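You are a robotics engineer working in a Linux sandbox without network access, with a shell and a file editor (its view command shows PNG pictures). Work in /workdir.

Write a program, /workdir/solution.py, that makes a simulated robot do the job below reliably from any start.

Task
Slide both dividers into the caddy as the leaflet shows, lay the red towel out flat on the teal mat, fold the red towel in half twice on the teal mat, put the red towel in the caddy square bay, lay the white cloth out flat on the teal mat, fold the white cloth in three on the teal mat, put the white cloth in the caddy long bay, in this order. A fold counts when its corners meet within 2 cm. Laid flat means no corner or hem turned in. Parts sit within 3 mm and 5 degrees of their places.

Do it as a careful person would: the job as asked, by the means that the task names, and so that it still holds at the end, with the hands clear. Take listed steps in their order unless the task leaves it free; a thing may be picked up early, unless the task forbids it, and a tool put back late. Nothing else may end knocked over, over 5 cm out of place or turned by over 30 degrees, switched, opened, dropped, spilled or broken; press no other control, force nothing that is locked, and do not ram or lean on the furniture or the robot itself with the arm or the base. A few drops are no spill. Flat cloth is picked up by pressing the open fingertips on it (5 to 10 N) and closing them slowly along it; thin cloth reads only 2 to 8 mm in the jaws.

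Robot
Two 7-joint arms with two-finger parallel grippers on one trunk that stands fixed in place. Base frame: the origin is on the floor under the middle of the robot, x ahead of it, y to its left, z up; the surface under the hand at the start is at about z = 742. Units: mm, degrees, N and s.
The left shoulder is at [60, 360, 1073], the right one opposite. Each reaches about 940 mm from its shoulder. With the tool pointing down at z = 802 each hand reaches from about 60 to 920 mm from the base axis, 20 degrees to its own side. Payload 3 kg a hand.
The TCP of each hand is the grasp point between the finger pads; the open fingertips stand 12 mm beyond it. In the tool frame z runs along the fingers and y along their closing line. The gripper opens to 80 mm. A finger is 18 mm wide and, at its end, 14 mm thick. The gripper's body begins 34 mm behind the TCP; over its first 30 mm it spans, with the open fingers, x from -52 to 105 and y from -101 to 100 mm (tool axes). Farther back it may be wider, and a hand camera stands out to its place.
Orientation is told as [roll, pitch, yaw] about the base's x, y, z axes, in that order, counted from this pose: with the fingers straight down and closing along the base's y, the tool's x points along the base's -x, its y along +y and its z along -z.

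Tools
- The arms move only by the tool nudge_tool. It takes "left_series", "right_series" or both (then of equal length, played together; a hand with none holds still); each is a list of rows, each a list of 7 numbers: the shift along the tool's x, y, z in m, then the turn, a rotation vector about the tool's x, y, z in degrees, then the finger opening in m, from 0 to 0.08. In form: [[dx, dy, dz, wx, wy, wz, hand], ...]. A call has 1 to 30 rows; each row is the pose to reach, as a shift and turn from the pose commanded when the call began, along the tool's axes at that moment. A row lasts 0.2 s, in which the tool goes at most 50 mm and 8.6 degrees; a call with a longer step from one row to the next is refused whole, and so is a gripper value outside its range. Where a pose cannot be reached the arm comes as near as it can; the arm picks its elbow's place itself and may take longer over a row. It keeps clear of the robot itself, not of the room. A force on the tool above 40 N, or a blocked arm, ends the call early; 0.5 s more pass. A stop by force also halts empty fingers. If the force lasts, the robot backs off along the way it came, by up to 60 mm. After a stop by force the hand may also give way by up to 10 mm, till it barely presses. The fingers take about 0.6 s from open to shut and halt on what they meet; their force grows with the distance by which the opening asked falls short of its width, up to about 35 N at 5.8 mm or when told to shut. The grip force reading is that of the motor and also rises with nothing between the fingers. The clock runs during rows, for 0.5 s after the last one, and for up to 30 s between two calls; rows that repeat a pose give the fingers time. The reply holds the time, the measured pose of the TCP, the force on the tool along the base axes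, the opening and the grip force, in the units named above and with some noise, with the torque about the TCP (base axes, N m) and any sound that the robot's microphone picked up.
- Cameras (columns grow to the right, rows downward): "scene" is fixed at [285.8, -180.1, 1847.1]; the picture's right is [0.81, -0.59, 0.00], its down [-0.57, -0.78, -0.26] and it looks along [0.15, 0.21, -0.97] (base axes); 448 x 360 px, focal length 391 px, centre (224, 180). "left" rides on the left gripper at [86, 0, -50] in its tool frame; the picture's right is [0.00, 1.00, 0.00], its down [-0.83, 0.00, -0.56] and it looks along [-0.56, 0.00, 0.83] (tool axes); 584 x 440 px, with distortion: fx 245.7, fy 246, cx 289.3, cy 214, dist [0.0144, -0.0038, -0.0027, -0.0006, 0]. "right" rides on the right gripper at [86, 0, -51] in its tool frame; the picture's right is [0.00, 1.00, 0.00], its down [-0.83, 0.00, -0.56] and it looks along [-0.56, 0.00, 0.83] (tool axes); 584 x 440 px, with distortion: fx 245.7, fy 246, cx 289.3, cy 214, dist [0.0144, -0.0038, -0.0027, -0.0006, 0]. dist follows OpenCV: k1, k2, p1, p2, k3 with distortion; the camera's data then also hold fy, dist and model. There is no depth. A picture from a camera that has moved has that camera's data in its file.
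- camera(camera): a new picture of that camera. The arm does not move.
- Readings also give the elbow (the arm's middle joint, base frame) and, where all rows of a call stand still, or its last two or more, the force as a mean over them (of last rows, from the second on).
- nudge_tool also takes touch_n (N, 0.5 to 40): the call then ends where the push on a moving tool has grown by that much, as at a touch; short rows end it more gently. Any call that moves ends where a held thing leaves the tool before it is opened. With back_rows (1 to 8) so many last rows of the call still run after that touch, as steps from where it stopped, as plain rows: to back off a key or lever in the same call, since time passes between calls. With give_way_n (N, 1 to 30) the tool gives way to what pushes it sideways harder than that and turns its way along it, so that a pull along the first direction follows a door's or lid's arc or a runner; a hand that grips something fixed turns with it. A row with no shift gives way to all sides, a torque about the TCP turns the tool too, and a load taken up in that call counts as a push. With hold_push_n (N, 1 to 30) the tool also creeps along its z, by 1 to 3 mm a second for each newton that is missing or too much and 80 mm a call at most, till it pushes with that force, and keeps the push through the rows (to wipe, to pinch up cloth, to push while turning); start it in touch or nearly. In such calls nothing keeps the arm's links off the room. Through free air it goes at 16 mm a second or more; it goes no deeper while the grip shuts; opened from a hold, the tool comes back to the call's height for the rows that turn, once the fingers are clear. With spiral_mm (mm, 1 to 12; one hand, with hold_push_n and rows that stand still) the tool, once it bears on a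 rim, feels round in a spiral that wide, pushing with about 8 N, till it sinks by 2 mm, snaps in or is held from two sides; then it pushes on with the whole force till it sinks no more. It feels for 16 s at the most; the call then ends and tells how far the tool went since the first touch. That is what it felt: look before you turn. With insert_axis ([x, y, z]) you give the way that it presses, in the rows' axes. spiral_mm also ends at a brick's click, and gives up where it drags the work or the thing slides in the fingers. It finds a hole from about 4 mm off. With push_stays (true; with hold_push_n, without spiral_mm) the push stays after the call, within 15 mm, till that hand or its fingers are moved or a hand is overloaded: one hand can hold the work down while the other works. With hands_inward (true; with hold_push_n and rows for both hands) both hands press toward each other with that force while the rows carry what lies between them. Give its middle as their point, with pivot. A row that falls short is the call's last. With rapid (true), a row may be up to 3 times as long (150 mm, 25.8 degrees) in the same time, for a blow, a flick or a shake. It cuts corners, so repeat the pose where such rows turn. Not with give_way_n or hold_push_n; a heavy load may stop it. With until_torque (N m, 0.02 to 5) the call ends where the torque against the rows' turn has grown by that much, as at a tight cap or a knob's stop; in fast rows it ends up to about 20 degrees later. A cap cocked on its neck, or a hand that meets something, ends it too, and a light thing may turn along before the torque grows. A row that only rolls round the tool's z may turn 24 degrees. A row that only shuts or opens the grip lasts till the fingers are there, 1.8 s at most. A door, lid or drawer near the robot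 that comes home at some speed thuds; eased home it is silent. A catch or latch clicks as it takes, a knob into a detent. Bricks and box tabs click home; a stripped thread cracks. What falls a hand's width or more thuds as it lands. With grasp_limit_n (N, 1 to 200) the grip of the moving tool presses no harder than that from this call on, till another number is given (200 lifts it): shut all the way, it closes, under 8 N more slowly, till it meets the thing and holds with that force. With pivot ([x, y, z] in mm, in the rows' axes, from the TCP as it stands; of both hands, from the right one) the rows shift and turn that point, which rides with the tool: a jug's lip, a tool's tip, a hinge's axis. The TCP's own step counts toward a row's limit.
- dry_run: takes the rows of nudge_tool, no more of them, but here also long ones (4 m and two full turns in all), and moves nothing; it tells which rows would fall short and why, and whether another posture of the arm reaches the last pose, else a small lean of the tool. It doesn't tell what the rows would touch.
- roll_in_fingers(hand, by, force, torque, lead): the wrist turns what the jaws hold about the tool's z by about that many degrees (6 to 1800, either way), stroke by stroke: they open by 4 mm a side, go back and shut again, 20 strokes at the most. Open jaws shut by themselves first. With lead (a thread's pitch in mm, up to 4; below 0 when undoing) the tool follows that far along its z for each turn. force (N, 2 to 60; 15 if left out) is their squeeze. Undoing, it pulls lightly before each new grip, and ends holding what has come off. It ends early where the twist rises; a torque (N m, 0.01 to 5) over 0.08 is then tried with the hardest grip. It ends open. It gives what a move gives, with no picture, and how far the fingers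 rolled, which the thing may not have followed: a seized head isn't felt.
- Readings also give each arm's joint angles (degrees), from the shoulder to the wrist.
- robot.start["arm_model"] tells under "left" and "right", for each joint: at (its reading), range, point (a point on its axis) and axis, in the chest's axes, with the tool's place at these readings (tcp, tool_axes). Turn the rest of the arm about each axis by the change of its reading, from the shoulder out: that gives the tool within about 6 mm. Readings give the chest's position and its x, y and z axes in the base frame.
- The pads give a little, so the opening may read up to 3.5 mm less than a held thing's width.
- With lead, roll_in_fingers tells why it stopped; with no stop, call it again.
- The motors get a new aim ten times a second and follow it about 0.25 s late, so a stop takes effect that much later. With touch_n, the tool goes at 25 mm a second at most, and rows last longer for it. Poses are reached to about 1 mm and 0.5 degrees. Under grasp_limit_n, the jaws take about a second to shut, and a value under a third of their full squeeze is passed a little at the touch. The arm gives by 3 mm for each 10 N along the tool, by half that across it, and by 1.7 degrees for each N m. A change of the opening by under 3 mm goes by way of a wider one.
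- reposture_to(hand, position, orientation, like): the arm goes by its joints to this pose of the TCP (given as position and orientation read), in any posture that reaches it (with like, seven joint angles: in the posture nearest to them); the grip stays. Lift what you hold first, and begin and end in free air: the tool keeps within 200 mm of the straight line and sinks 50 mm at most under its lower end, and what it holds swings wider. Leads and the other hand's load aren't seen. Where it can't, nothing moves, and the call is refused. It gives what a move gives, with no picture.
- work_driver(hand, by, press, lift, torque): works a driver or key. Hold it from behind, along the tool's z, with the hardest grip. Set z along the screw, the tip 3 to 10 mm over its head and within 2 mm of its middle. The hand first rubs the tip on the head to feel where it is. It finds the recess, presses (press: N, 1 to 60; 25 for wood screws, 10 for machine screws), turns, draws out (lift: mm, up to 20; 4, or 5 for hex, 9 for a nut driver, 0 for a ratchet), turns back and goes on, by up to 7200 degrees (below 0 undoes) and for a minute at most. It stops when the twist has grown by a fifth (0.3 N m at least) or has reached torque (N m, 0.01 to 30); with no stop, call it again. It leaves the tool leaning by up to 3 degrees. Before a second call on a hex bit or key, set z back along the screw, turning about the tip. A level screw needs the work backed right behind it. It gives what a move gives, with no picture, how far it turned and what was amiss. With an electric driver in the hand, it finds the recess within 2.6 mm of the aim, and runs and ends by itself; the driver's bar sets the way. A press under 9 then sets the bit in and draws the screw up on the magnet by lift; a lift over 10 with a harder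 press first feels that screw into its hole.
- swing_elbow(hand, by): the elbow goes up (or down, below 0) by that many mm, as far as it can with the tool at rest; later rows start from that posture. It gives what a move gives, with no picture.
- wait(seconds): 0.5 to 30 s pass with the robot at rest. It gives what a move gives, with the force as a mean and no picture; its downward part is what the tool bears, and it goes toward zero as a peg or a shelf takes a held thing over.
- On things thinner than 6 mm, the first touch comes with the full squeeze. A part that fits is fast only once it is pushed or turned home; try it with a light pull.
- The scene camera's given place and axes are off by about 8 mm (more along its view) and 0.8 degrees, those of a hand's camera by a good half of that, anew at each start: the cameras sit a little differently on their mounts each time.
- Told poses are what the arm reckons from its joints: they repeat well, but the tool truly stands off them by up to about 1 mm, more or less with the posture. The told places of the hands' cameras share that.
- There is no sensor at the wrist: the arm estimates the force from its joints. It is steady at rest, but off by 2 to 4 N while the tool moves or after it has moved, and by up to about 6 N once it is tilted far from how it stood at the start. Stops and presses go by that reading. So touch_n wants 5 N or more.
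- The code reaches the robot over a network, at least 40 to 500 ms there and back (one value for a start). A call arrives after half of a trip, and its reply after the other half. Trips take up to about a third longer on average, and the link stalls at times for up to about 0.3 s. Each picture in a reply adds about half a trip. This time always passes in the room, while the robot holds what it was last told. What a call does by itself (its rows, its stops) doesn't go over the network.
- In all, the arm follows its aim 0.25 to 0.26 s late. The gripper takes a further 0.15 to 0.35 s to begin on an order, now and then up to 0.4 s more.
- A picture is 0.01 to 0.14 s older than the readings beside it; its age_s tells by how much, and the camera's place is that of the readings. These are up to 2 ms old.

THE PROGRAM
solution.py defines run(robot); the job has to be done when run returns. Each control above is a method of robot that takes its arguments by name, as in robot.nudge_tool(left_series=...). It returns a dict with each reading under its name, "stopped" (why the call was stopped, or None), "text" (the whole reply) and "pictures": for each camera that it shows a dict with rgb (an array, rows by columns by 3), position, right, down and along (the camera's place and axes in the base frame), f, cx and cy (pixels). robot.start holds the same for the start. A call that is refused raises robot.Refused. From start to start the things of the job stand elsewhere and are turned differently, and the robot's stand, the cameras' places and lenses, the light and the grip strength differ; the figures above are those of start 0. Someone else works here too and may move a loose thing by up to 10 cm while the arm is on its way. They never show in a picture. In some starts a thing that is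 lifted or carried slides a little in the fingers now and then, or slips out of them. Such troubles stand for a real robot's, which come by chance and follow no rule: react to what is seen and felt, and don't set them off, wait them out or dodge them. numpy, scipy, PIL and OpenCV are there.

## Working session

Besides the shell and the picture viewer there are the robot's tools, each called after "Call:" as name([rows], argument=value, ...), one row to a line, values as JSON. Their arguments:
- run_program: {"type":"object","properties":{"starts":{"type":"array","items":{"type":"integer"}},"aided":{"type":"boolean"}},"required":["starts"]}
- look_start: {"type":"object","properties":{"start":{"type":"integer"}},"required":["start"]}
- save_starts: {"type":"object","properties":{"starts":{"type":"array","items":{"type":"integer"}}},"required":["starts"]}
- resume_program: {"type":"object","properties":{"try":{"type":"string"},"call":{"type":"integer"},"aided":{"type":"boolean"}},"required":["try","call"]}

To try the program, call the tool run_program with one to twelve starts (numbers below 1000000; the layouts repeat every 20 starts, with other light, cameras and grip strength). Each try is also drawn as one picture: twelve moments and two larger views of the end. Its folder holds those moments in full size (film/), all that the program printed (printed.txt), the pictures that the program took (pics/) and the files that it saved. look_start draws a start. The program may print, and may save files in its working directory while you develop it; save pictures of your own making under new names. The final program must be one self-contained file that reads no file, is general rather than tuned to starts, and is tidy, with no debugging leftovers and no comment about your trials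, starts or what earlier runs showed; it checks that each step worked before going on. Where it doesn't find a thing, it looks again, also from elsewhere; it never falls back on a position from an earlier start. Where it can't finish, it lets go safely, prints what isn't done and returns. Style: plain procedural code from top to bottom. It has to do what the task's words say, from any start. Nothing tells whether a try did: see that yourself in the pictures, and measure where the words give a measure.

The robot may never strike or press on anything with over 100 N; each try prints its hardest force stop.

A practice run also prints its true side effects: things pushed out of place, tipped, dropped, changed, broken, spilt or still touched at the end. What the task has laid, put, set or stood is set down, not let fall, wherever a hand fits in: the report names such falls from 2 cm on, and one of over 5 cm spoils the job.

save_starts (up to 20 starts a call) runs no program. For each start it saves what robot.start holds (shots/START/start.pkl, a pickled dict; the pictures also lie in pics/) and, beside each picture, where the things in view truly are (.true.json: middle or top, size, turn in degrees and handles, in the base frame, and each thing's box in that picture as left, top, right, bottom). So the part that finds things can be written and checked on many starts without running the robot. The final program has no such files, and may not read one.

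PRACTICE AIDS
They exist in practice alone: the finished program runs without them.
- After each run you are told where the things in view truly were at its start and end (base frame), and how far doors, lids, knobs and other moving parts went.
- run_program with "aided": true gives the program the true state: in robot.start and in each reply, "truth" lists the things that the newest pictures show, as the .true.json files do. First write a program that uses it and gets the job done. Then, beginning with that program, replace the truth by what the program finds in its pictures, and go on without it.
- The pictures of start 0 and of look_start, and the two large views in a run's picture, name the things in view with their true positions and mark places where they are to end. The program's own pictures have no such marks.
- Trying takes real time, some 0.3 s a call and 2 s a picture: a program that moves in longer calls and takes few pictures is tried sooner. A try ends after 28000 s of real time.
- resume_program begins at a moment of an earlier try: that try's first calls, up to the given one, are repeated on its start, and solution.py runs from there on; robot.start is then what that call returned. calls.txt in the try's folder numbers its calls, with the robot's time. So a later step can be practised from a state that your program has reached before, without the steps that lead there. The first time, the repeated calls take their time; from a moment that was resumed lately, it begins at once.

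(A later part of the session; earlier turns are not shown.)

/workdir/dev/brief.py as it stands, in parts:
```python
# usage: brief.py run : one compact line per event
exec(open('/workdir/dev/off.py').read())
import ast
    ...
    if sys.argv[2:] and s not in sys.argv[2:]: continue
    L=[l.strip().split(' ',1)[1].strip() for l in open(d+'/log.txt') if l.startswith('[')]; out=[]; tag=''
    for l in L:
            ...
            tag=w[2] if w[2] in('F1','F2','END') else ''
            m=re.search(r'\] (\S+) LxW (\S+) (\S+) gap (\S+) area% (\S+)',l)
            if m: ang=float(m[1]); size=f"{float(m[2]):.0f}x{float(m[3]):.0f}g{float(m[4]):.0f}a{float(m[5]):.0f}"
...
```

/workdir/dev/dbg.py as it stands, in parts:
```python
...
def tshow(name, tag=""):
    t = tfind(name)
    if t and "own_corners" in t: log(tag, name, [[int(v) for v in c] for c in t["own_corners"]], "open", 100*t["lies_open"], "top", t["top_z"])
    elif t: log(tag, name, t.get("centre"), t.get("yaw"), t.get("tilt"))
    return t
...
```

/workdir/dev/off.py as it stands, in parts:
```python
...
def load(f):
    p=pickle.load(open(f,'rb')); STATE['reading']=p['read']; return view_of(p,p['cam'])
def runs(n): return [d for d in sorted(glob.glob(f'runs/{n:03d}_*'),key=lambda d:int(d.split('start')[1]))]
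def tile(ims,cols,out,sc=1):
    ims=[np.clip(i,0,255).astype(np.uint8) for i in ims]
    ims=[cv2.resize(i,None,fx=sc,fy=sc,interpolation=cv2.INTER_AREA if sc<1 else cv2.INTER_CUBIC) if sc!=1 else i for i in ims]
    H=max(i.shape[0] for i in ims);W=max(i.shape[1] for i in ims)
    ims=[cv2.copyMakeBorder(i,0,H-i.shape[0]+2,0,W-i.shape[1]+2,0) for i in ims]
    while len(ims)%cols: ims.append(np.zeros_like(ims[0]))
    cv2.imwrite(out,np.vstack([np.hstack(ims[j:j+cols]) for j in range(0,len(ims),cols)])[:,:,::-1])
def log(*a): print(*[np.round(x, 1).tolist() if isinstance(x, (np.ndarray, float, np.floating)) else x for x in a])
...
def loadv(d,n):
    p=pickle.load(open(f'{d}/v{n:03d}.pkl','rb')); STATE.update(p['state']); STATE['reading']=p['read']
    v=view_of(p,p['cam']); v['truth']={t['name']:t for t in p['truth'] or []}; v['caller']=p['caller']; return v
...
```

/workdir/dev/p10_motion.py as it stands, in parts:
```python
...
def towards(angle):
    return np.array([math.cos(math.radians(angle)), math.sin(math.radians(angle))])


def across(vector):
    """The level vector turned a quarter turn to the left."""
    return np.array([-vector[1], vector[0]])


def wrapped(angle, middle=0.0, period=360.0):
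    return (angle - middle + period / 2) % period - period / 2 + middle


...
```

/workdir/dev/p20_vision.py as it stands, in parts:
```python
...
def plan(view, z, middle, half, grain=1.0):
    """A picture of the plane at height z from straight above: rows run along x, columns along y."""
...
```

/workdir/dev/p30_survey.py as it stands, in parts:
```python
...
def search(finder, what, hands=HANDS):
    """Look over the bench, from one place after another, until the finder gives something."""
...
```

Call:
run_program(starts=[0,2,3,5,6,9,10,11,4,12,14,16], aided=true)

```text
start 0: the program ran to its end; ended at 344 s after 137 calls; force stops 0; side effects: none; picture: runs/036_start0/film.png
truly, at the start (base frame, mm): long divider middle [510.0, 476.0, 769.0], turned -90.0 degrees; short divider middle [510.0, 417.0, 769.0], turned -90.0 degrees; red towel middle [449.0, 309.0, 756.0], its own corners [[382.0, 377.0, 753.0], [386.0, 242.0, 742.0], [508.0, 230.0, 749.0], [533.0, 359.0, 741.0]], 31% lying open; teal mat top [525.0, 40.0, 742.0], turned -90.0 degrees; caddy square bay top [457.0, -232.0, 744.0], turned -90.0 degrees; white cloth middle [624.0, 300.0, 755.0], its own corners [[575.0, 381.0, 741.0], [577.0, 242.0, 741.0], [705.0, 211.0, 741.0], [681.0, 391.0, 741.0]], 36% lying open; caddy long bay top [510.0, -382.0, 744.0], turned -90.0 degrees; caddy middle [510.0, -295.0, 760.0], turned -90.0 degrees; leaflet middle [883.0, -29.0, 873.0], turned -98.0 degrees
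truly, at the end (base frame, mm): long divider middle [510.0, 476.0, 769.0], turned -90.0 degrees; short divider middle [510.0, 417.0, 769.0], turned -90.0 degrees; red towel middle [531.0, 26.0, 754.0], its own corners [[423.0, 13.0, 743.0], [515.0, 10.0, 743.0], [499.0, 105.0, 743.0], [498.0, 119.0, 746.0]], 33% lying open; teal mat top [525.0, 40.0, 742.0], turned -90.0 degrees; caddy square bay top [457.0, -232.0, 744.0], turned -90.0 degrees; white cloth middle [624.0, 300.0, 755.0], its own corners [[575.0, 381.0, 741.0], [577.0, 242.0, 741.0], [705.0, 211.0, 741.0], [681.0, 391.0, 741.0]], 36% lying open; caddy long bay top [510.0, -382.0, 744.0], turned -90.0 degrees; caddy middle [510.0, -295.0, 760.0], turned -90.0 degrees; leaflet middle [883.0, -29.0, 873.0], turned -98.0 degrees

start 2: the program ran to its end; ended at 308 s after 136 calls; force stops 0; side effects: none; picture: runs/036_start2/film.png
truly, at the start (base frame, mm): long divider middle [510.0, 476.0, 769.0], turned -90.0 degrees; short divider middle [510.0, 417.0, 769.0], turned -90.0 degrees; red towel middle [449.0, 310.0, 756.0], its own corners [[382.0, 377.0, 753.0], [386.0, 243.0, 742.0], [508.0, 230.0, 749.0], [533.0, 359.0, 741.0]], 31% lying open; teal mat top [525.0, 40.0, 742.0], turned -90.0 degrees; caddy square bay top [458.0, -232.0, 744.0], turned -90.0 degrees; white cloth middle [624.0, 300.0, 755.0], its own corners [[575.0, 381.0, 741.0], [577.0, 242.0, 741.0], [705.0, 212.0, 741.0], [681.0, 391.0, 741.0]], 36% lying open; caddy long bay top [510.0, -382.0, 744.0], turned -90.0 degrees; caddy middle [510.0, -295.0, 760.0], turned -90.0 degrees
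truly, at the end (base frame, mm): long divider middle [510.0, 476.0, 769.0], turned -90.0 degrees; short divider middle [510.0, 417.0, 769.0], turned -90.0 degrees; red towel middle [548.0, 52.0, 753.0], its own corners [[476.0, 114.0, 743.0], [485.0, 101.0, 743.0], [500.0, 94.0, 743.0], [515.0, 120.0, 754.0]], 28% lying open; teal mat top [525.0, 40.0, 742.0], turned -90.0 degrees; caddy square bay top [458.0, -232.0, 744.0], turned -90.0 degrees; white cloth middle [624.0, 300.0, 755.0], its own corners [[575.0, 381.0, 741.0], [576.0, 242.0, 741.0], [705.0, 212.0, 741.0], [681.0, 391.0, 741.0]], 36% lying open; caddy long bay top [510.0, -382.0, 744.0], turned -90.0 degrees; caddy middle [510.0, -295.0, 760.0], turned -90.0 degrees; leaflet middle [861.0, 28.0, 873.0], turned -104.0 degrees

start 3: the program ran to its end; ended at 401 s after 194 calls; force stops 2, the hardest at 40 N; side effects: none; picture: runs/036_start3/film.png
truly, at the start (base frame, mm): long divider middle [510.0, 476.0, 769.0], turned -90.0 degrees; short divider middle [510.0, 417.0, 769.0], turned -90.0 degrees; red towel middle [449.0, 309.0, 756.0], its own corners [[382.0, 377.0, 753.0], [386.0, 242.0, 742.0], [508.0, 230.0, 749.0], [533.0, 359.0, 741.0]], 31% lying open; teal mat top [525.0, 40.0, 742.0], turned -90.0 degrees; caddy square bay top [457.0, -232.0, 744.0], turned -90.0 degrees; white cloth middle [624.0, 300.0, 755.0], its own corners [[575.0, 381.0, 741.0], [577.0, 242.0, 741.0], [705.0, 211.0, 741.0], [681.0, 391.0, 741.0]], 36% lying open; caddy long bay top [510.0, -382.0, 744.0], turned -90.0 degrees; caddy middle [510.0, -295.0, 760.0], turned -90.0 degrees; leaflet middle [865.0, 2.0, 873.0], turned -102.0 degrees; stock carton middle [915.0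, 500.0, 795.0], turned -94.0 degrees
truly, at the end (base frame, mm): long divider middle [510.0, 476.0, 769.0], turned -90.0 degrees; short divider middle [510.0, 417.0, 769.0], turned -90.0 degrees; red towel middle [531.0, 32.0, 753.0], its own corners [[427.0, 17.0, 743.0], [492.0, 2.0, 743.0], [505.0, 122.0, 743.0], [506.0, 132.0, 751.0]], 35% lying open; teal mat top [525.0, 40.0, 742.0], turned -90.0 degrees; caddy square bay top [457.0, -232.0, 744.0], turned -90.0 degrees; white cloth middle [624.0, 300.0, 755.0], its own corners [[575.0, 381.0, 741.0], [577.0, 242.0, 741.0], [705.0, 211.0, 741.0], [681.0, 391.0, 741.0]], 36% lying open; caddy long bay top [510.0, -382.0, 744.0], turned -90.0 degrees; caddy middle [510.0, -295.0, 760.0], turned -90.0 degrees; leaflet middle [865.0, 2.0, 873.0], turned -102.0 degrees

start 5: the program ran to its end; ended at 296 s after 128 calls; force stops 0; side effects: none; picture: runs/036_start5/film.png
truly, at the start (base frame, mm): long divider middle [510.0, 476.0, 769.0], turned -90.0 degrees; short divider middle [510.0, 417.0, 769.0], turned -90.0 degrees; red towel middle [449.0, 310.0, 756.0], its own corners [[382.0, 377.0, 753.0], [386.0, 243.0, 742.0], [508.0, 230.0, 749.0], [533.0, 359.0, 741.0]], 31% lying open; teal mat top [525.0, 40.0, 742.0], turned -90.0 degrees; caddy square bay top [458.0, -232.0, 744.0], turned -90.0 degrees; white cloth middle [624.0, 300.0, 755.0], its own corners [[575.0, 381.0, 741.0], [577.0, 242.0, 741.0], [705.0, 212.0, 741.0], [681.0, 391.0, 741.0]], 36% lying open; caddy long bay top [510.0, -382.0, 744.0], turned -90.0 degrees; caddy middle [510.0, -295.0, 760.0], turned -90.0 degrees; leaflet middle [880.0, 42.0, 873.0], turned -87.0 degrees
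truly, at the end (base frame, mm): long divider middle [510.0, 476.0, 769.0], turned -90.0 degrees; short divider middle [510.0, 417.0, 769.0], turned -90.0 degrees; red towel middle [541.0, 46.0, 754.0], its own corners [[476.0, 115.0, 743.0], [481.0, 108.0, 743.0], [504.0, 84.0, 743.0], [480.0, 85.0, 746.0]], 25% lying open; teal mat top [525.0, 40.0, 742.0], turned -90.0 degrees; caddy square bay top [458.0, -232.0, 744.0], turned -90.0 degrees; white cloth middle [624.0, 300.0, 755.0], its own corners [[575.0, 381.0, 741.0], [577.0, 242.0, 741.0], [705.0, 212.0, 741.0], [681.0, 391.0, 741.0]], 36% lying open; caddy long bay top [510.0, -382.0, 744.0], turned -90.0 degrees; caddy middle [510.0, -295.0, 760.0], turned -90.0 degrees; leaflet middle [880.0, 42.0, 873.0], turned -87.0 degrees

start 6: the program ran to its end; ended at 309 s after 139 calls; force stops 2, the hardest at 40 N; side effects: wipe towel is still touched; picture: runs/036_start6/film.png
truly, at the start (base frame, mm): long divider middle [510.0, 476.0, 769.0], turned -90.0 degrees; short divider middle [510.0, 417.0, 769.0], turned -90.0 degrees; red towel middle [449.0, 309.0, 756.0], its own corners [[382.0, 377.0, 753.0], [386.0, 242.0, 742.0], [508.0, 230.0, 749.0], [533.0, 359.0, 741.0]], 31% lying open; teal mat top [525.0, 40.0, 742.0], turned -90.0 degrees; caddy square bay top [457.0, -232.0, 744.0], turned -90.0 degrees; white cloth middle [624.0, 300.0, 755.0], its own corners [[575.0, 381.0, 741.0], [577.0, 242.0, 741.0], [705.0, 211.0, 741.0], [681.0, 391.0, 741.0]], 36% lying open; caddy long bay top [510.0, -382.0, 744.0], turned -90.0 degrees; leaflet middle [825.0, 55.0, 873.0], turned -90.0 degrees; caddy middle [510.0, -295.0, 760.0], turned -90.0 degrees
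truly, at the end (base frame, mm): long divider middle [510.0, 476.0, 769.0], turned -90.0 degrees; short divider middle [510.0, 417.0, 769.0], turned -90.0 degrees; red towel middle [533.0, 36.0, 748.0], its own corners [[488.0, 181.0, 750.0], [657.0, -10.0, 743.0], [636.0, -38.0, 749.0], [521.0, 153.0, 743.0]], 49% lying open; teal mat top [525.0, 40.0, 742.0], turned -90.0 degrees; white cloth middle [624.0, 300.0, 755.0], its own corners [[575.0, 381.0, 741.0], [577.0, 242.0, 741.0], [705.0, 211.0, 741.0], [681.0, 391.0, 741.0]], 36% lying open; caddy long bay top [510.0, -382.0, 744.0], turned -90.0 degrees; leaflet middle [825.0, 55.0, 873.0], turned -90.0 degrees; caddy middle [510.0, -295.0, 760.0], turned -90.0 degrees
FAILED the cloth slipped out of the fingers

start 9: the program ran to its end; ended at 265 s after 119 calls; force stops 0; side effects: none; picture: runs/036_start9/film.png
truly, at the start (base frame, mm): long divider middle [510.0, 476.0, 769.0], turned -90.0 degrees; short divider middle [510.0, 417.0, 769.0], turned -90.0 degrees; red towel middle [449.0, 309.0, 756.0], its own corners [[382.0, 377.0, 753.0], [386.0, 242.0, 742.0], [508.0, 230.0, 749.0], [533.0, 359.0, 741.0]], 31% lying open; teal mat top [525.0, 40.0, 742.0], turned -90.0 degrees; caddy square bay top [457.0, -232.0, 744.0], turned -90.0 degrees; white cloth middle [624.0, 300.0, 755.0], its own corners [[575.0, 381.0, 741.0], [577.0, 242.0, 741.0], [705.0, 211.0, 741.0], [681.0, 391.0, 741.0]], 36% lying open; caddy long bay top [510.0, -382.0, 744.0], turned -90.0 degrees; leaflet middle [867.0, -61.0, 873.0], turned -94.0 degrees; caddy middle [510.0, -295.0, 760.0], turned -90.0 degrees
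truly, at the end (base frame, mm): long divider middle [510.0, 476.0, 769.0], turned -90.0 degrees; short divider middle [510.0, 417.0, 769.0], turned -90.0 degrees; red towel middle [542.0, 47.0, 750.0], its own corners [[479.0, 114.0, 743.0], [487.0, 106.0, 743.0], [502.0, 113.0, 744.0], [495.0, 107.0, 755.0]], 27% lying open; teal mat top [525.0, 40.0, 742.0], turned -90.0 degrees; caddy square bay top [457.0, -232.0, 744.0], turned -90.0 degrees; white cloth middle [624.0, 300.0, 755.0], its own corners [[575.0, 381.0, 741.0], [577.0, 242.0, 741.0], [705.0, 211.0, 741.0], [681.0, 391.0, 741.0]], 36% lying open; caddy long bay top [510.0, -382.0, 744.0], turned -90.0 degrees; caddy middle [510.0, -295.0, 760.0], turned -90.0 degrees; leaflet middle [867.0, -61.0, 873.0], turned -94.0 degrees

start 10: the program ran to its end; ended at 241 s after 101 calls; force stops 0; side effects: none; picture: runs/036_start10/film.png
truly, at the start (base frame, mm): long divider middle [510.0, 476.0, 769.0], turned -90.0 degrees; short divider middle [510.0, 417.0, 769.0], turned -90.0 degrees; red towel middle [449.0, 309.0, 756.0], its own corners [[382.0, 377.0, 753.0], [386.0, 242.0, 742.0], [508.0, 230.0, 749.0], [533.0, 359.0, 741.0]], 31% lying open; teal mat top [525.0, 40.0, 742.0], turned -90.0 degrees; caddy square bay top [457.0, -232.0, 744.0], turned -90.0 degrees; white cloth middle [624.0, 300.0, 755.0], its own corners [[575.0, 381.0, 741.0], [577.0, 242.0, 741.0], [705.0, 211.0, 741.0], [681.0, 391.0, 741.0]], 36% lying open; caddy long bay top [510.0, -382.0, 744.0], turned -90.0 degrees; caddy middle [510.0, -295.0, 760.0], turned -90.0 degrees; stock carton middle [915.0, 500.0, 795.0], turned -94.0 degrees
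truly, at the end (base frame, mm): long divider middle [510.0, 476.0, 769.0], turned -90.0 degrees; short divider middle [510.0, 417.0, 769.0], turned -90.0 degrees; red towel middle [541.0, 57.0, 745.0], its own corners [[487.0, 194.0, 743.0], [675.0, 13.0, 743.0], [674.0, 16.0, 750.0], [486.0, 185.0, 746.0]], 53% lying open; teal mat top [525.0, 40.0, 742.0], turned -90.0 degrees; caddy square bay top [457.0, -232.0, 744.0], turned -90.0 degrees; white cloth middle [624.0, 300.0, 755.0], its own corners [[575.0, 381.0, 741.0], [577.0, 242.0, 741.0], [705.0, 211.0, 741.0], [681.0, 391.0, 741.0]], 36% lying open; caddy long bay top [510.0, -382.0, 744.0], turned -90.0 degrees; caddy middle [510.0, -295.0, 760.0], turned -90.0 degrees; leaflet middle [810.0, -96.0, 873.0], turned -100.0 degrees
FAILED stopped in row 1 (left hand): the arm was blocked; the commanded pose is now the measured one

start 11: the program ran to its end; ended at 219 s after 89 calls; force stops 0; side effects: none; picture: runs/036_start11/film.png
truly, at the start (base frame, mm): long divider middle [510.0, 476.0, 769.0], turned -90.0 degrees; short divider middle [510.0, 417.0, 769.0], turned -90.0 degrees; red towel middle [449.0, 310.0, 756.0], its own corners [[382.0, 377.0, 753.0], [386.0, 243.0, 742.0], [508.0, 230.0, 749.0], [533.0, 359.0, 741.0]], 31% lying open; teal mat top [525.0, 40.0, 742.0], turned -90.0 degrees; caddy square bay top [458.0, -232.0, 744.0], turned -90.0 degrees; white cloth middle [624.0, 300.0, 755.0], its own corners [[575.0, 381.0, 741.0], [577.0, 242.0, 741.0], [705.0, 212.0, 741.0], [681.0, 391.0, 741.0]], 36% lying open; caddy long bay top [510.0, -382.0, 744.0], turned -90.0 degrees; caddy middle [510.0, -295.0, 760.0], turned -90.0 degrees
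truly, at the end (base frame, mm): long divider middle [510.0, 476.0, 769.0], turned -90.0 degrees; short divider middle [510.0, 417.0, 769.0], turned -90.0 degrees; red towel middle [541.0, 59.0, 745.0], its own corners [[484.0, 193.0, 743.0], [672.0, 18.0, 745.0], [673.0, 22.0, 750.0], [479.0, 178.0, 752.0]], 51% lying open; teal mat top [525.0, 40.0, 742.0], turned -90.0 degrees; caddy square bay top [458.0, -232.0, 744.0], turned -90.0 degrees; white cloth middle [624.0, 300.0, 755.0], its own corners [[575.0, 381.0, 741.0], [577.0, 242.0, 741.0], [705.0, 212.0, 741.0], [681.0, 391.0, 741.0]], 36% lying open; caddy long bay top [510.0, -382.0, 744.0], turned -90.0 degrees; caddy middle [510.0, -295.0, 760.0], turned -90.0 degrees; leaflet middle [816.0, -131.0, 873.0], turned -101.0 degrees
FAILED stopped in row 1 (left hand): the arm was blocked; the commanded pose is now the measured one

start 4: the program ran to its end; ended at 312 s after 140 calls; force stops 0; side effects: none; picture: runs/036_start4/film.png
truly, at the start (base frame, mm): long divider middle [510.0, 476.0, 769.0], turned -90.0 degrees; short divider middle [510.0, 417.0, 769.0], turned -90.0 degrees; red towel middle [449.0, 310.0, 756.0], its own corners [[382.0, 377.0, 753.0], [386.0, 243.0, 742.0], [508.0, 230.0, 749.0], [533.0, 359.0, 741.0]], 31% lying open; teal mat top [525.0, 40.0, 742.0], turned -90.0 degrees; caddy square bay top [458.0, -232.0, 744.0], turned -90.0 degrees; white cloth middle [624.0, 300.0, 755.0], its own corners [[575.0, 381.0, 741.0], [577.0, 242.0, 741.0], [705.0, 212.0, 741.0], [681.0, 391.0, 741.0]], 36% lying open; caddy long bay top [510.0, -382.0, 744.0], turned -90.0 degrees; caddy middle [510.0, -295.0, 760.0], turned -90.0 degrees
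truly, at the end (base frame, mm): long divider middle [510.0, 476.0, 769.0], turned -90.0 degrees; short divider middle [510.0, 417.0, 769.0], turned -90.0 degrees; red towel middle [551.0, 36.0, 755.0], its own corners [[447.0, -36.0, 744.0], [480.0, 10.0, 745.0], [575.0, 138.0, 743.0], [542.0, 121.0, 743.0]], 27% lying open; teal mat top [525.0, 40.0, 742.0], turned -90.0 degrees; caddy square bay top [458.0, -232.0, 744.0], turned -90.0 degrees; white cloth middle [624.0, 300.0, 755.0], its own corners [[575.0, 381.0, 741.0], [577.0, 242.0, 741.0], [705.0, 212.0, 741.0], [681.0, 391.0, 741.0]], 36% lying open; caddy long bay top [510.0, -382.0, 744.0], turned -90.0 degrees; caddy middle [510.0, -295.0, 760.0], turned -90.0 degrees; leaflet middle [881.0, -134.0, 873.0], turned -95.0 degrees

start 12: the program ran to its end; ended at 261 s after 125 calls; force stops 1, the hardest at 40 N; side effects: wipe towel is still touched; picture: runs/036_start12/film.png
truly, at the start (base frame, mm): long divider middle [510.0, 476.0, 769.0], turned -90.0 degrees; short divider middle [510.0, 417.0, 769.0], turned -90.0 degrees; red towel middle [449.0, 309.0, 756.0], its own corners [[382.0, 377.0, 753.0], [386.0, 242.0, 742.0], [508.0, 230.0, 749.0], [533.0, 359.0, 741.0]], 31% lying open; teal mat top [525.0, 40.0, 742.0], turned -90.0 degrees; caddy square bay top [457.0, -232.0, 744.0], turned -90.0 degrees; white cloth middle [624.0, 300.0, 755.0], its own corners [[575.0, 381.0, 741.0], [577.0, 242.0, 741.0], [705.0, 211.0, 741.0], [681.0, 391.0, 741.0]], 36% lying open; caddy long bay top [510.0, -382.0, 744.0], turned -90.0 degrees; caddy middle [510.0, -295.0, 760.0], turned -90.0 degrees; leaflet middle [869.0, -6.0, 873.0], turned -98.0 degrees
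truly, at the end (base frame, mm): long divider middle [510.0, 476.0, 769.0], turned -90.0 degrees; short divider middle [510.0, 417.0, 769.0], turned -90.0 degrees; red towel middle [541.0, 63.0, 751.0], its own corners [[480.0, 186.0, 743.0], [661.0, 7.0, 743.0], [657.0, 74.0, 743.0], [501.0, 153.0, 745.0]], 46% lying open; teal mat top [525.0, 40.0, 742.0], turned -90.0 degrees; caddy square bay top [457.0, -232.0, 744.0], turned -90.0 degrees; white cloth middle [624.0, 300.0, 755.0], its own corners [[575.0, 381.0, 741.0], [577.0, 242.0, 741.0], [705.0, 211.0, 741.0], [681.0, 391.0, 741.0]], 36% lying open; caddy long bay top [510.0, -382.0, 744.0], turned -90.0 degrees; leaflet middle [869.0, -6.0, 873.0], turned -98.0 degrees; caddy middle [510.0, -295.0, 760.0], turned -90.0 degrees
FAILED the cloth slipped out of the fingers

start 14: the program ran to its end; ended at 276 s after 139 calls; force stops 0; side effects: none; picture: runs/036_start14/film.png
truly, at the start (base frame, mm): long divider middle [510.0, 476.0, 769.0], turned -90.0 degrees; short divider middle [510.0, 417.0, 769.0], turned -90.0 degrees; red towel middle [449.0, 310.0, 756.0], its own corners [[382.0, 377.0, 753.0], [386.0, 243.0, 742.0], [508.0, 230.0, 749.0], [533.0, 359.0, 741.0]], 31% lying open; teal mat top [525.0, 40.0, 742.0], turned -90.0 degrees; caddy square bay top [458.0, -232.0, 744.0], turned -90.0 degrees; white cloth middle [624.0, 300.0, 755.0], its own corners [[575.0, 381.0, 741.0], [577.0, 242.0, 741.0], [705.0, 212.0, 741.0], [681.0, 391.0, 741.0]], 36% lying open; caddy long bay top [510.0, -382.0, 744.0], turned -90.0 degrees; caddy middle [510.0, -295.0, 760.0], turned -90.0 degrees; leaflet middle [870.0, -83.0, 873.0], turned -95.0 degrees
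truly, at the end (base frame, mm): long divider middle [510.0, 476.0, 769.0], turned -90.0 degrees; short divider middle [510.0, 417.0, 769.0], turned -90.0 degrees; red towel middle [542.0, 46.0, 756.0], its own corners [[456.0, -25.0, 743.0], [515.0, 32.0, 743.0], [492.0, 140.0, 743.0], [540.0, 130.0, 751.0]], 34% lying open; teal mat top [525.0, 40.0, 742.0], turned -90.0 degrees; caddy square bay top [458.0, -232.0, 744.0], turned -90.0 degrees; white cloth middle [624.0, 300.0, 755.0], its own corners [[575.0, 381.0, 741.0], [577.0, 242.0, 741.0], [705.0, 212.0, 741.0], [681.0, 391.0, 741.0]], 36% lying open; caddy long bay top [510.0, -382.0, 744.0], turned -90.0 degrees; caddy middle [510.0, -295.0, 760.0], turned -90.0 degrees; leaflet middle [870.0, -83.0, 873.0], turned -95.0 degrees

start 16: the program ran to its end; ended at 305 s after 139 calls; force stops 0; side effects: none; picture: runs/036_start16/film.png
truly, at the start (base frame, mm): long divider middle [510.0, 476.0, 769.0], turned -90.0 degrees; short divider middle [510.0, 417.0, 769.0], turned -90.0 degrees; red towel middle [449.0, 310.0, 756.0], its own corners [[382.0, 377.0, 753.0], [386.0, 243.0, 742.0], [508.0, 230.0, 749.0], [533.0, 359.0, 741.0]], 31% lying open; teal mat top [525.0, 40.0, 742.0], turned -90.0 degrees; caddy square bay top [458.0, -232.0, 744.0], turned -90.0 degrees; white cloth middle [624.0, 300.0, 755.0], its own corners [[575.0, 381.0, 741.0], [577.0, 242.0, 741.0], [705.0, 212.0, 741.0], [681.0, 391.0, 741.0]], 36% lying open; caddy long bay top [510.0, -382.0, 744.0], turned -90.0 degrees; caddy middle [510.0, -295.0, 760.0], turned -90.0 degrees
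truly, at the end (base frame, mm): long divider middle [510.0, 476.0, 769.0], turned -90.0 degrees; short divider middle [510.0, 417.0, 769.0], turned -90.0 degrees; red towel middle [551.0, 60.0, 754.0], its own corners [[481.0, 111.0, 747.0], [491.0, 99.0, 743.0], [500.0, 117.0, 743.0], [493.0, 125.0, 751.0]], 26% lying open; teal mat top [525.0, 40.0, 742.0], turned -90.0 degrees; caddy square bay top [458.0, -232.0, 744.0], turned -90.0 degrees; white cloth middle [624.0, 300.0, 755.0], its own corners [[575.0, 381.0, 741.0], [577.0, 242.0, 741.0], [705.0, 212.0, 741.0], [681.0, 391.0, 741.0]], 36% lying open; caddy long bay top [510.0, -382.0, 744.0], turned -90.0 degrees; caddy middle [510.0, -295.0, 760.0], turned -90.0 degrees; leaflet middle [886.0, -8.0, 873.0], turned -93.0 degrees
```

```bash
cd /workdir; python3 dev/brief.py 036 | cut -c1-330; cat > /tmp/g.py <<'E'
exec(open('/workdir/dev/off.py').read())
ims=[]; S=int(os.environ.get('S',170)); N=int(os.environ.get('N',9))
for d in runs(int(sys.argv[1])):
    if sys.argv[2:] and d.split('start')[1] not in sys.argv[2:]: continue
    row=[]
    for f in sorted(glob.glob(d+'/t_*')):
        im=np.array(pickle.load(open(f,'rb'))['rgb']).astype(np.float32)[120:400,149:429]; im=255*(im/255)**0.6
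        im=np.clip(cv2.resize(im,(S,S),interpolation=cv2.INTER_AREA),0,255).astype(np.uint8); cv2.putText(im,d[14:]+' '+f[-6:-4],(2,12),0,0.45,(255,255,0),1); row.append(im)
    L=[l.split() for l in open(d+'/log.txt')]
    for l in L:
      if l[1:2]==['CLOTH'] and l[3] in('F2','END'):
        v=loadv(d,int(l[2])); txt=' '.join(l); mid=np.array(eval(txt[txt.index('[',2):txt.index(']',txt.index('[',2))+1]))
        c=plan(v,748,mid,110,1.0); im=np.clip(c['rgb']*1.3,0,255).astype(np.uint8).copy()
        for t in v['truth'].values():
            for p in t.get('own_corners',[]): cv2.circle(im,tuple(int(x) for x in ((np.array(p[:2])-c['origin']))[::-1]),2,(0,255,0))
        row.append(cv2.resize(im[::-1,::-1].copy(),(S,S),interpolation=cv2.INTER_AREA))
    if row: ims+=(row+[np.zeros((S,S,3),np.uint8)]*N)[:N]
tile(ims,N,'v/a.png')
E
S=200 N=7 python3 /tmp/g.py 36 0 2 3 16 9 4 14
```

```text
0 
  red{mode:slide} [155x152g23a28 31%] LAY (2.8 3.2) W120 [266x183g26a62 66%] LAY (2.4 2.8) [258x251g9a91 99%] SMOOTH [263x258g11a94 100%] j (2.4 2.4) 
   far-near [[-2,-1],[4,-5]] F1 266x135g14a48 miss [8 8] flat[3 7] G93.9 W119 W109 W109 (2.4) (2.2) W117 W113 W113 W113 (2.4) W119 W111 
   F2 180x169g53a30 max 130/130 [[0,0,1],[92,-3,1],[76,92,1],[75,106,4]] top 789.0
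2 
  red{mode:slide,slide:22,rims:(-4,26),again:56.0} [155x153g23a28 31%] LAY (2.9 3.2) W118 [261x183g33a58 63%] LAY (2.9 2.5) [262x251g13a91 97%] SMOOTH [266x264g14a96 100%] (2.5 2.5) 
   far-near [[0,0],[9,-3]] F1 266x137g14a49 miss [ 4 16] flat[ 0 10] G91.3 (2.2) (2.2) (6.1) 
   F2 153x132g26a25 max 41/39 [[0,0,1],[9,-13,1],[24,-20,1],[39,6,12]] top 775.0
3 
  red{mode:slide,again:36.0,low:3,slide:20,rims:(-6,24)} [158x154g24a29 31%] LAY j (2.5 4.1) W124 [260x196g49a60 63%] LAY j j (12.6 4.9) [261x205g13a74 77%] FETCH (2.0) [210x199g63a48 52%] LAY (2.3) (2.7) [264x254g13a94 100%] STOP:row 5 (left hand): the held thing left the tool; the commanded p (0.2 2.5) TROUBLE the fingers did 
   far-near [[17,18],[21,33]] F1 277x144g26a52 miss [25 40] flat[25 40] G104.2 (2.2) (2.3) (2.9) 
   F2 184x176g60a33 max 140/140 [[0,0,1],[65,-15,1],[78,105,1],[79,115,9]] top 782.0
4 
  red{mode:scoop,again:60.0} [155x153g23a28 31%] LAY (2.5 3.5) W114 [268x186g42a60 63%] LAY (2.5 3.5) [259x253g15a92 96%] SMOOTH [267x258g15a95 100%] (2.5 2.5) 
   far-near [[-9,1],[6,-7]] F1 266x136g15a48 miss [10 18] flat[ 9 10] G94.3 (2.5) (2.5) (4.0) 
   F2 221x111g62a24 max 216/216 [[-128,-174,2],[-95,-128,3],[0,0,1],[-33,-17,1]] top 789.0
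5 
  red{mode:slide,again:0,slide:20,rims:(-6,24)} [158x154g24a28 31%] LAY (2.5 3.8) W120 [271x187g24a64 69%] LAY (2.8 2.8) [261x245g10a90 96%] SMOOTH [268x260g12a96 100%] (2.5 2.5) 
   far-near [[-1,1],[3,-24]] F1 267x135g14a48 miss [ 4 25] flat[ 2 25] G94.9 (2.0) (2.2) 
   F2 139x127g16a24 max 42/42 [[0,0,1],[5,-7,1],[28,-31,1],[4,-30,4]] top 777.0
6 
  red{mode:both} [158x154g24a29 31%] LAY (2.7 3.0) W117 [274x181g23a62 66%] LAY (2.7 2.4) [261x250g8a90 95%] SMOOTH [264x260g11a96 100%] j j (0.0 2.1) TROUBLE the fingers did not catch the cloth [272x250g24a89 93%] j (2.4 2.7) 
   far-near [[13,-17],[14,0]] F1 272x134g16a50 miss [16 24] flat[15 23] G96.7 j (0.0 1.5) (0.0) FAILED the cloth slipped out of the fingers
9 
  red{mode:both,again:56.0,slide:20} [156x153g23a28 31%] LAY (3.0 3.3) W119 [263x187g40a58 62%] LAY (2.5 2.6) [262x262g14a95 100%] (2.5 2.9) 
   far-near [[-2,2],[2,-4]] F1 265x135g15a48 miss [ 3 10] flat[3 5] G95.1 (2.6 2.2) (3.5) 
   F2 134x132g16a24 max 23/23 [[0,0,1],[8,-8,1],[23,-1,2],[16,-7,13]] top 769.0
10 
  red{mode:both,again:0} [156x153g23a28 31%] LAY (2.9 3.8) W119 [269x190g56a61 65%] LAY (2.5 2.7) [266x250g13a90 95%] SMOOTH [271x260g14a95 100%] j (2.3 2.7) 
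   far-near [[-2,1],[5,-7]] F1 266x135g11a48 miss [ 8 10] flat[3 9] G93.4 W174 STOP:row 1 (left hand): the arm was blocked; the commanded pose is no FAILED stopped in row 1 (left hand): the arm was blocked; the commanded pose is 
11 
  red{mode:both,again:36.0,low:8,slide:20} [158x154g24a28 31%] LAY (3.0 3.0) W118 [261x186g62a55 58%] LAY (2.6 2.0) [263x261g20a93 100%] (2.6 2.6) 
   far-near [[-2,3],[6,-14]] F1 266x135g13a48 miss [ 6 18] flat[ 4 16] G96.1 W157 STOP:row 1 (left hand): the arm was blocked; the commanded pose is no FAILED stopped in row 1 (left hand): the arm was blocked; the commanded pose is 
12 
  red{mode:scoop,again:60.0,bite:(34,20,46,32),extra:16,hover:(2,2.6,4,6)} [156x152g23a28 31%] LAY (2.6 2.7) W121 [266x186g27a64 68%] LAY (2.6 2.6) [263x245g18a89 97%] SMOOTH [268x261g21a95 100%] (2.6 2.6) 
   far-near [[-2,0],[5,-39]] F1 265x129g17a46 miss [ 4 39] flat[ 2 39] G90.9 (2.6) (0.0) (3.0) FAILED the cloth slipped out of the fingers
14 
  red{mode:scoop,again:60.0,bite:(34,24,46,32),extra:24,hover:(2,2.4,4,6),low:3} [155x153g22a28 31%] LAY (3.0 3.8) W114 [260x224g56a69 74%] LAY (2.8 2.8) [268x250g18a90 97%] SMOOTH [270x261g21a94 100%] (1.8 2.8) 
   far-near [[2,8],[13,-2]] F1 266x134g16a47 miss [14 18] flat[ 9 14] G95.9 (11.2) (2.0) (6.2) 
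   F2 200x155g59a32 max 176/176 [[0,0,1],[59,57,1],[36,165,1],[84,155,9]] top 784.0
16 
  red{mode:slide,slide:24,rims:(-2,28),low:7} [155x152g23a28 31%] LAY (3.0 3.3) W112 [265x178g40a56 62%] LAY (2.6 2.6) [258x256g9a90 98%] SMOOTH [264x258g9a94 100%] j j (2.2 2.2) 
   far-near [[4,4],[11,-4]] F1 268x135g11a48 miss [ 9 16] flat[ 7 12] G85.6 (2.6) (3.3) (4.1) 
   F2 135x133g16a23 max 27/26 [[-10,12,5],[0,0,1],[9,18,1],[2,26,9]] top 774.0
```

View /workdir/v/a.png

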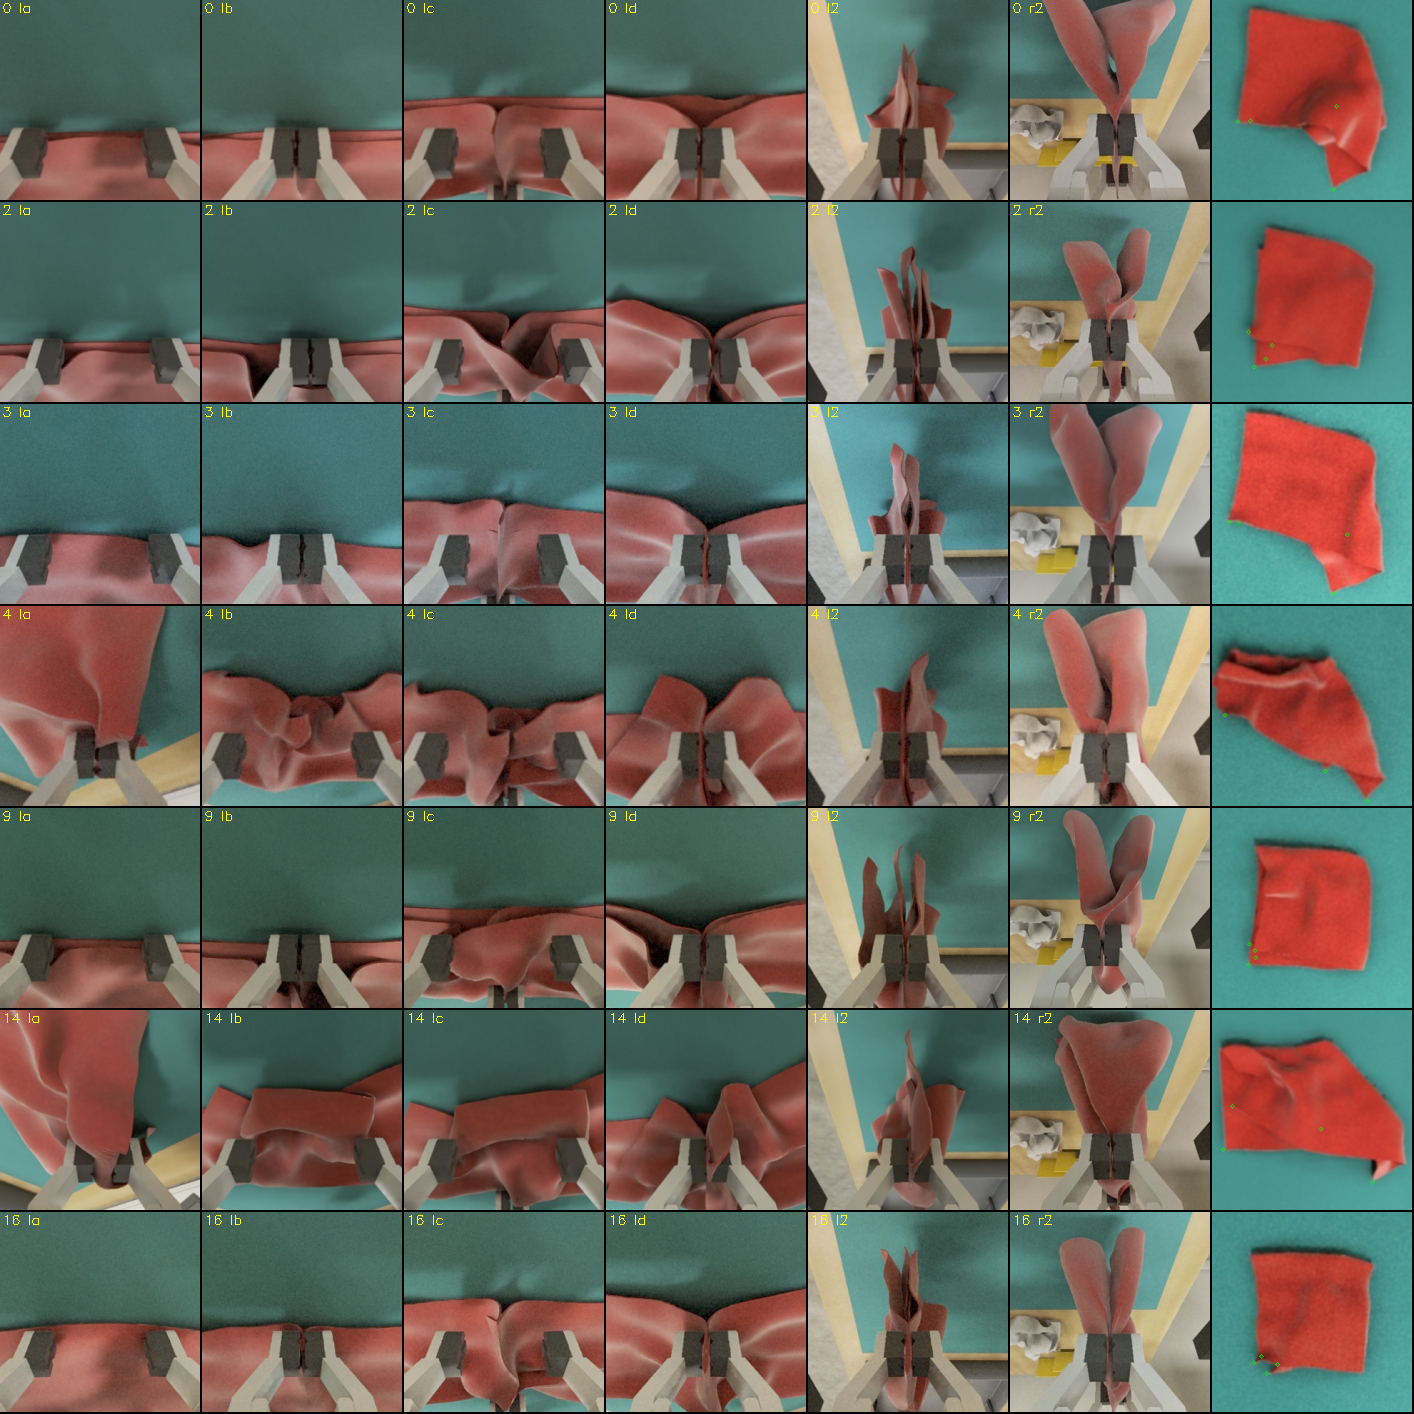

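```bash
cd /workdir; cat > /tmp/h.py <<'E'
exec(open('/workdir/dev/off.py').read())
import ast
for d in runs(int(sys.argv[1])):
    if sys.argv[2:] and d.split('start')[1] not in sys.argv[2:]: continue
    L=open(d+'/log.txt').read().split('\n'); print('==',d[5:])
    for i,l in enumerate(L):
        if ' F1 ' in l:
            ang=float(re.search(r'\] (\S+) LxW',l)[1]); a=towards(wrapped(ang,-45,180)); F=np.column_stack([a,across(a)])
            mid=np.array(eval(l[l.index('[',5):l.index(']',l.index('[',5))+1])); break
    else: continue
    for l in L[i:]:
        if '[[' in l and 'red' in l:
            c=np.array(ast.literal_eval(l[l.index('[['):l.index(']]')+2]),float)
            print('  ',l.split()[0],np.column_stack([(c[:,:2]-mid)@F,c[:,2]-742]).astype(int).tolist(),l.split()[-1])
        elif 'pinched' in l or 'JOLT' in l or 'WALL' in l or 'elbow' in l or 'swung' in l: print('  ',l[:150])
E
python3 /tmp/h.py 36 16 9 2 0 10
```

```text
== 036_start0
   [245|613] [[-135, 57, 1], [124, 60, 2], [121, 59, 9], [-130, 52, 4]] 759.0
   [250|617] swung left [2, 21, 20, 118, -19, 40, -98] 
   [254|621] swung right [87, 15, -44, 137, 36, 18, -33] 
   [259|627] WALL 119 [578, 103, 789] [-27, 54, 56, 115, -70, 52, -63]
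   [260|628] elbow! left 196.1 188.3 [-26, 52, 54, 115, -67, 49, -63]
   [263|632] WALL 109 [578, 102, 789] [-26, 52, 54, 115, -68, 49, -63]
   [266|645] WALL 109 [578, 102, 789] [-26, 52, 54, 115, -68, 49, -63]
   [269|656] [[-135, 57, 1], [124, 60, 2], [119, 46, 10], [-125, 48, 6]] 760.0
   [281|695] pinched l: [578.8, 102.0, 757.1] [0.5, 6.1, -134.4] F[-0.6, 0.0, 8.2] w2.8 g10.5 
   [283|707] [[-135, 57, 2], [124, 60, 2], [103, 54, 9], [-109, 59, 7]] 764.0
   [302|770] pinched r: [505.9, 19.4, 758.6] [0.2, -13.4, 46.0] F[0.3, -1.3, 9.1] w2.4 g10.9 
   [309|794] WALL 117 [573, 97, 780] [-27, 54, 54, 115, -63, 47, -68]
   [309|796] [[-135, 53, 2], [124, 56, 2], [103, 44, 9], [-112, 42, 5]] 773.0
   [312|802] WALL 113 [573, 97, 758] [-25, 56, 52, 114, -65, 46, -67]
   [317|818] WALL 113 [573, 97, 758] [-25, 56, 52, 114, -65, 46, -67]
   [318|822] WALL 113 [573, 97, 758] [-25, 56, 52, 114, -65, 46, -67]
   [320|829] WALL 119 [573, 97, 783] [-27, 54, 55, 115, -63, 48, -68]
   [320|832] [[-134, 51, 2], [122, 54, 2], [82, 60, 8], [-91, 60, 4]] 801.0
   [325|845] WALL 111 [441, 108, 893] [-51, 26, 81, 143, -42, 41, -26]
   [325|850] [[-71, -74, 1], [16, -50, 1], [-100, -24, 44], [-112, -28, 43]] 911.0
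   [338|877] swung right [-7, -28, -10, 156, -5, 52, -42] 
   [342|880] swung left [12, 25, 17, 85, 2, 86, 29] 
   [344|883] [[-52, -112, 1], [15, -50, 1], [-62, 6, 1], [-72, 15, 4]] 789.0
== 036_start2
   [218|534] [[-133, 56, 1], [121, 58, 6], [121, 58, 10], [-124, 52, 13]] 759.0
   [223|538] swung left [4, 22, 18, 116, -18, 41, -99] 
   [226|541] swung right [64, 11, -23, 138, 19, 15, -20] 
   [230|546] elbow! left 116.2 116.1 [-9, 40, 35, 116, -48, 37, -74]
   [238|570] [[-133, 56, 1], [121, 57, 7], [119, 42, 4], [-117, 44, 15]] 760.0
   [247|601] pinched l: [584.0, 100.0, 756.6] [0.3, 5.8, -135.4] F[-3.0, -0.2, 6.9] w2.2 g24.3 
   [249|610] [[-111, 69, 1], [104, 64, 7], [110, 47, 3], [-100, 53, 14]] 774.0
   [267|672] pinched r: [507.1, 18.1, 757.8] [-0.1, -13.5, 44.8] F[-1.3, 1.2, 10.2] w4.0 g4.5 
   [273|698] [[-112, 67, 1], [105, 64, 8], [106, 40, 6], [-100, 49, 14]] 782.0
   [286|746] [[-109, 67, 1], [100, 64, 9], [87, 54, 6], [-66, 69, 11]] 800.0
   [291|771] [[-111, -26, 25], [-109, -24, 28], [-92, -30, 46], [-137, -45, 76]] 910.0
   [302|798] swung right [-8, -28, -9, 155, -5, 52, -42] 
   [306|801] swung left [12, 26, 17, 85, 2, 87, 29] 
   [308|803] [[-88, -5, 1], [-73, -7, 1], [-57, -2, 1], [-65, 26, 12]] 775.0
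== 036_start9
   [196|515] [[-132, 59, 1], [125, 56, 1], [123, 58, 2], [-130, 54, 9]] 759.0
   [200|519] swung left [3, 22, 19, 116, -19, 41, -99] 
   [203|521] swung right [-5, 14, 42, 137, -26, 16, 13] 
   [214|550] [[-132, 59, 1], [123, 56, 1], [119, 46, 3], [-122, 50, 8]] 758.0
   [225|592] pinched l: [584.7, 101.1, 756.8] [0.3, 6.2, -134.9] F[-1.6, 0.2, 9.3] w2.8 g6.3 r: [502.8, 15.0, 758.0] [-0.1, -15.9, 45.1] F[2.8, -1.2, 11.
   [227|601] [[-114, 62, 1], [107, 64, 2], [104, 37, 3], [-94, 47, 4]] 781.0
   [233|626] [[-114, 62, 1], [107, 64, 1], [113, 37, 2], [-94, 49, 5]] 773.0
   [242|665] [[-113, 62, 1], [101, 66, 1], [87, 61, 3], [-96, 51, 5]] 798.0
   [246|684] [[-103, -32, 22], [-93, -27, 25], [-101, -29, 44], [-138, -49, 72]] 907.0
   [258|719] swung right [-8, -28, -9, 155, -5, 52, -43] 
   [263|723] swung left [15, 25, 13, 85, 3, 87, 28] 
   [264|726] [[-85, -4, 1], [-74, -4, 1], [-68, 11, 2], [-69, 1, 13]] 769.0
== 036_start10
   [229|536] [[-135, 62, 1], [125, 60, 1], [122, 62, 8], [-130, 55, 4]] 759.0
   [234|540] swung left [-1, 22, 24, 117, -21, 41, -96] 
   [237|543] swung right [81, 14, -39, 137, 32, 17, -31] 
   [241|547] WALL 174 [619, 145, 844] [-39, 59, 69, 112, -73, 63, -68]
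== 036_start16
   [217|553] [[-135, 59, 5], [124, 54, 1], [128, 59, 7], [-124, 54, 16]] 759.0
   [222|557] swung left [3, 21, 19, 117, -19, 41, -99] 
   [224|560] swung right [64, 11, -22, 138, 19, 15, -19] 
   [229|565] elbow! left 131.6 131.5 [-13, 41, 39, 116, -52, 39, -72]
   [236|583] [[-134, 58, 5], [124, 54, 1], [128, 57, 8], [-122, 53, 17]] 759.0
   [248|630] pinched l: [579.9, 97.8, 758.0] [0.4, 6.1, -134.9] F[0.0, 0.2, 7.8] w2.6 g9.6 
   [250|639] [[-134, 58, 5], [124, 54, 1], [107, 67, 8], [-102, 66, 15]] 766.0
   [264|691] pinched r: [504.7, 19.9, 756.7] [0.1, -13.3, 45.5] F[-5.0, -2.1, 8.9] w3.3 g26.1 
   [270|715] [[-128, 43, 3], [121, 50, 1], [107, 62, 7], [-105, 59, 10]] 778.0
   [283|762] [[-112, 55, 3], [106, 58, 1], [85, 74, 5], [-89, 66, 13]] 800.0
   [287|782] [[-111, -30, 21], [-100, -29, 23], [-106, -17, 45], [-133, -40, 49]] 910.0
   [299|818] swung right [-7, -28, -9, 155, -5, 52, -42] 
   [303|822] swung left [12, 25, 17, 85, 2, 87, 29] 
   [305|825] [[-79, -3, 5], [-63, -4, 1], [-69, 14, 1], [-80, 15, 9]] 774.0
```

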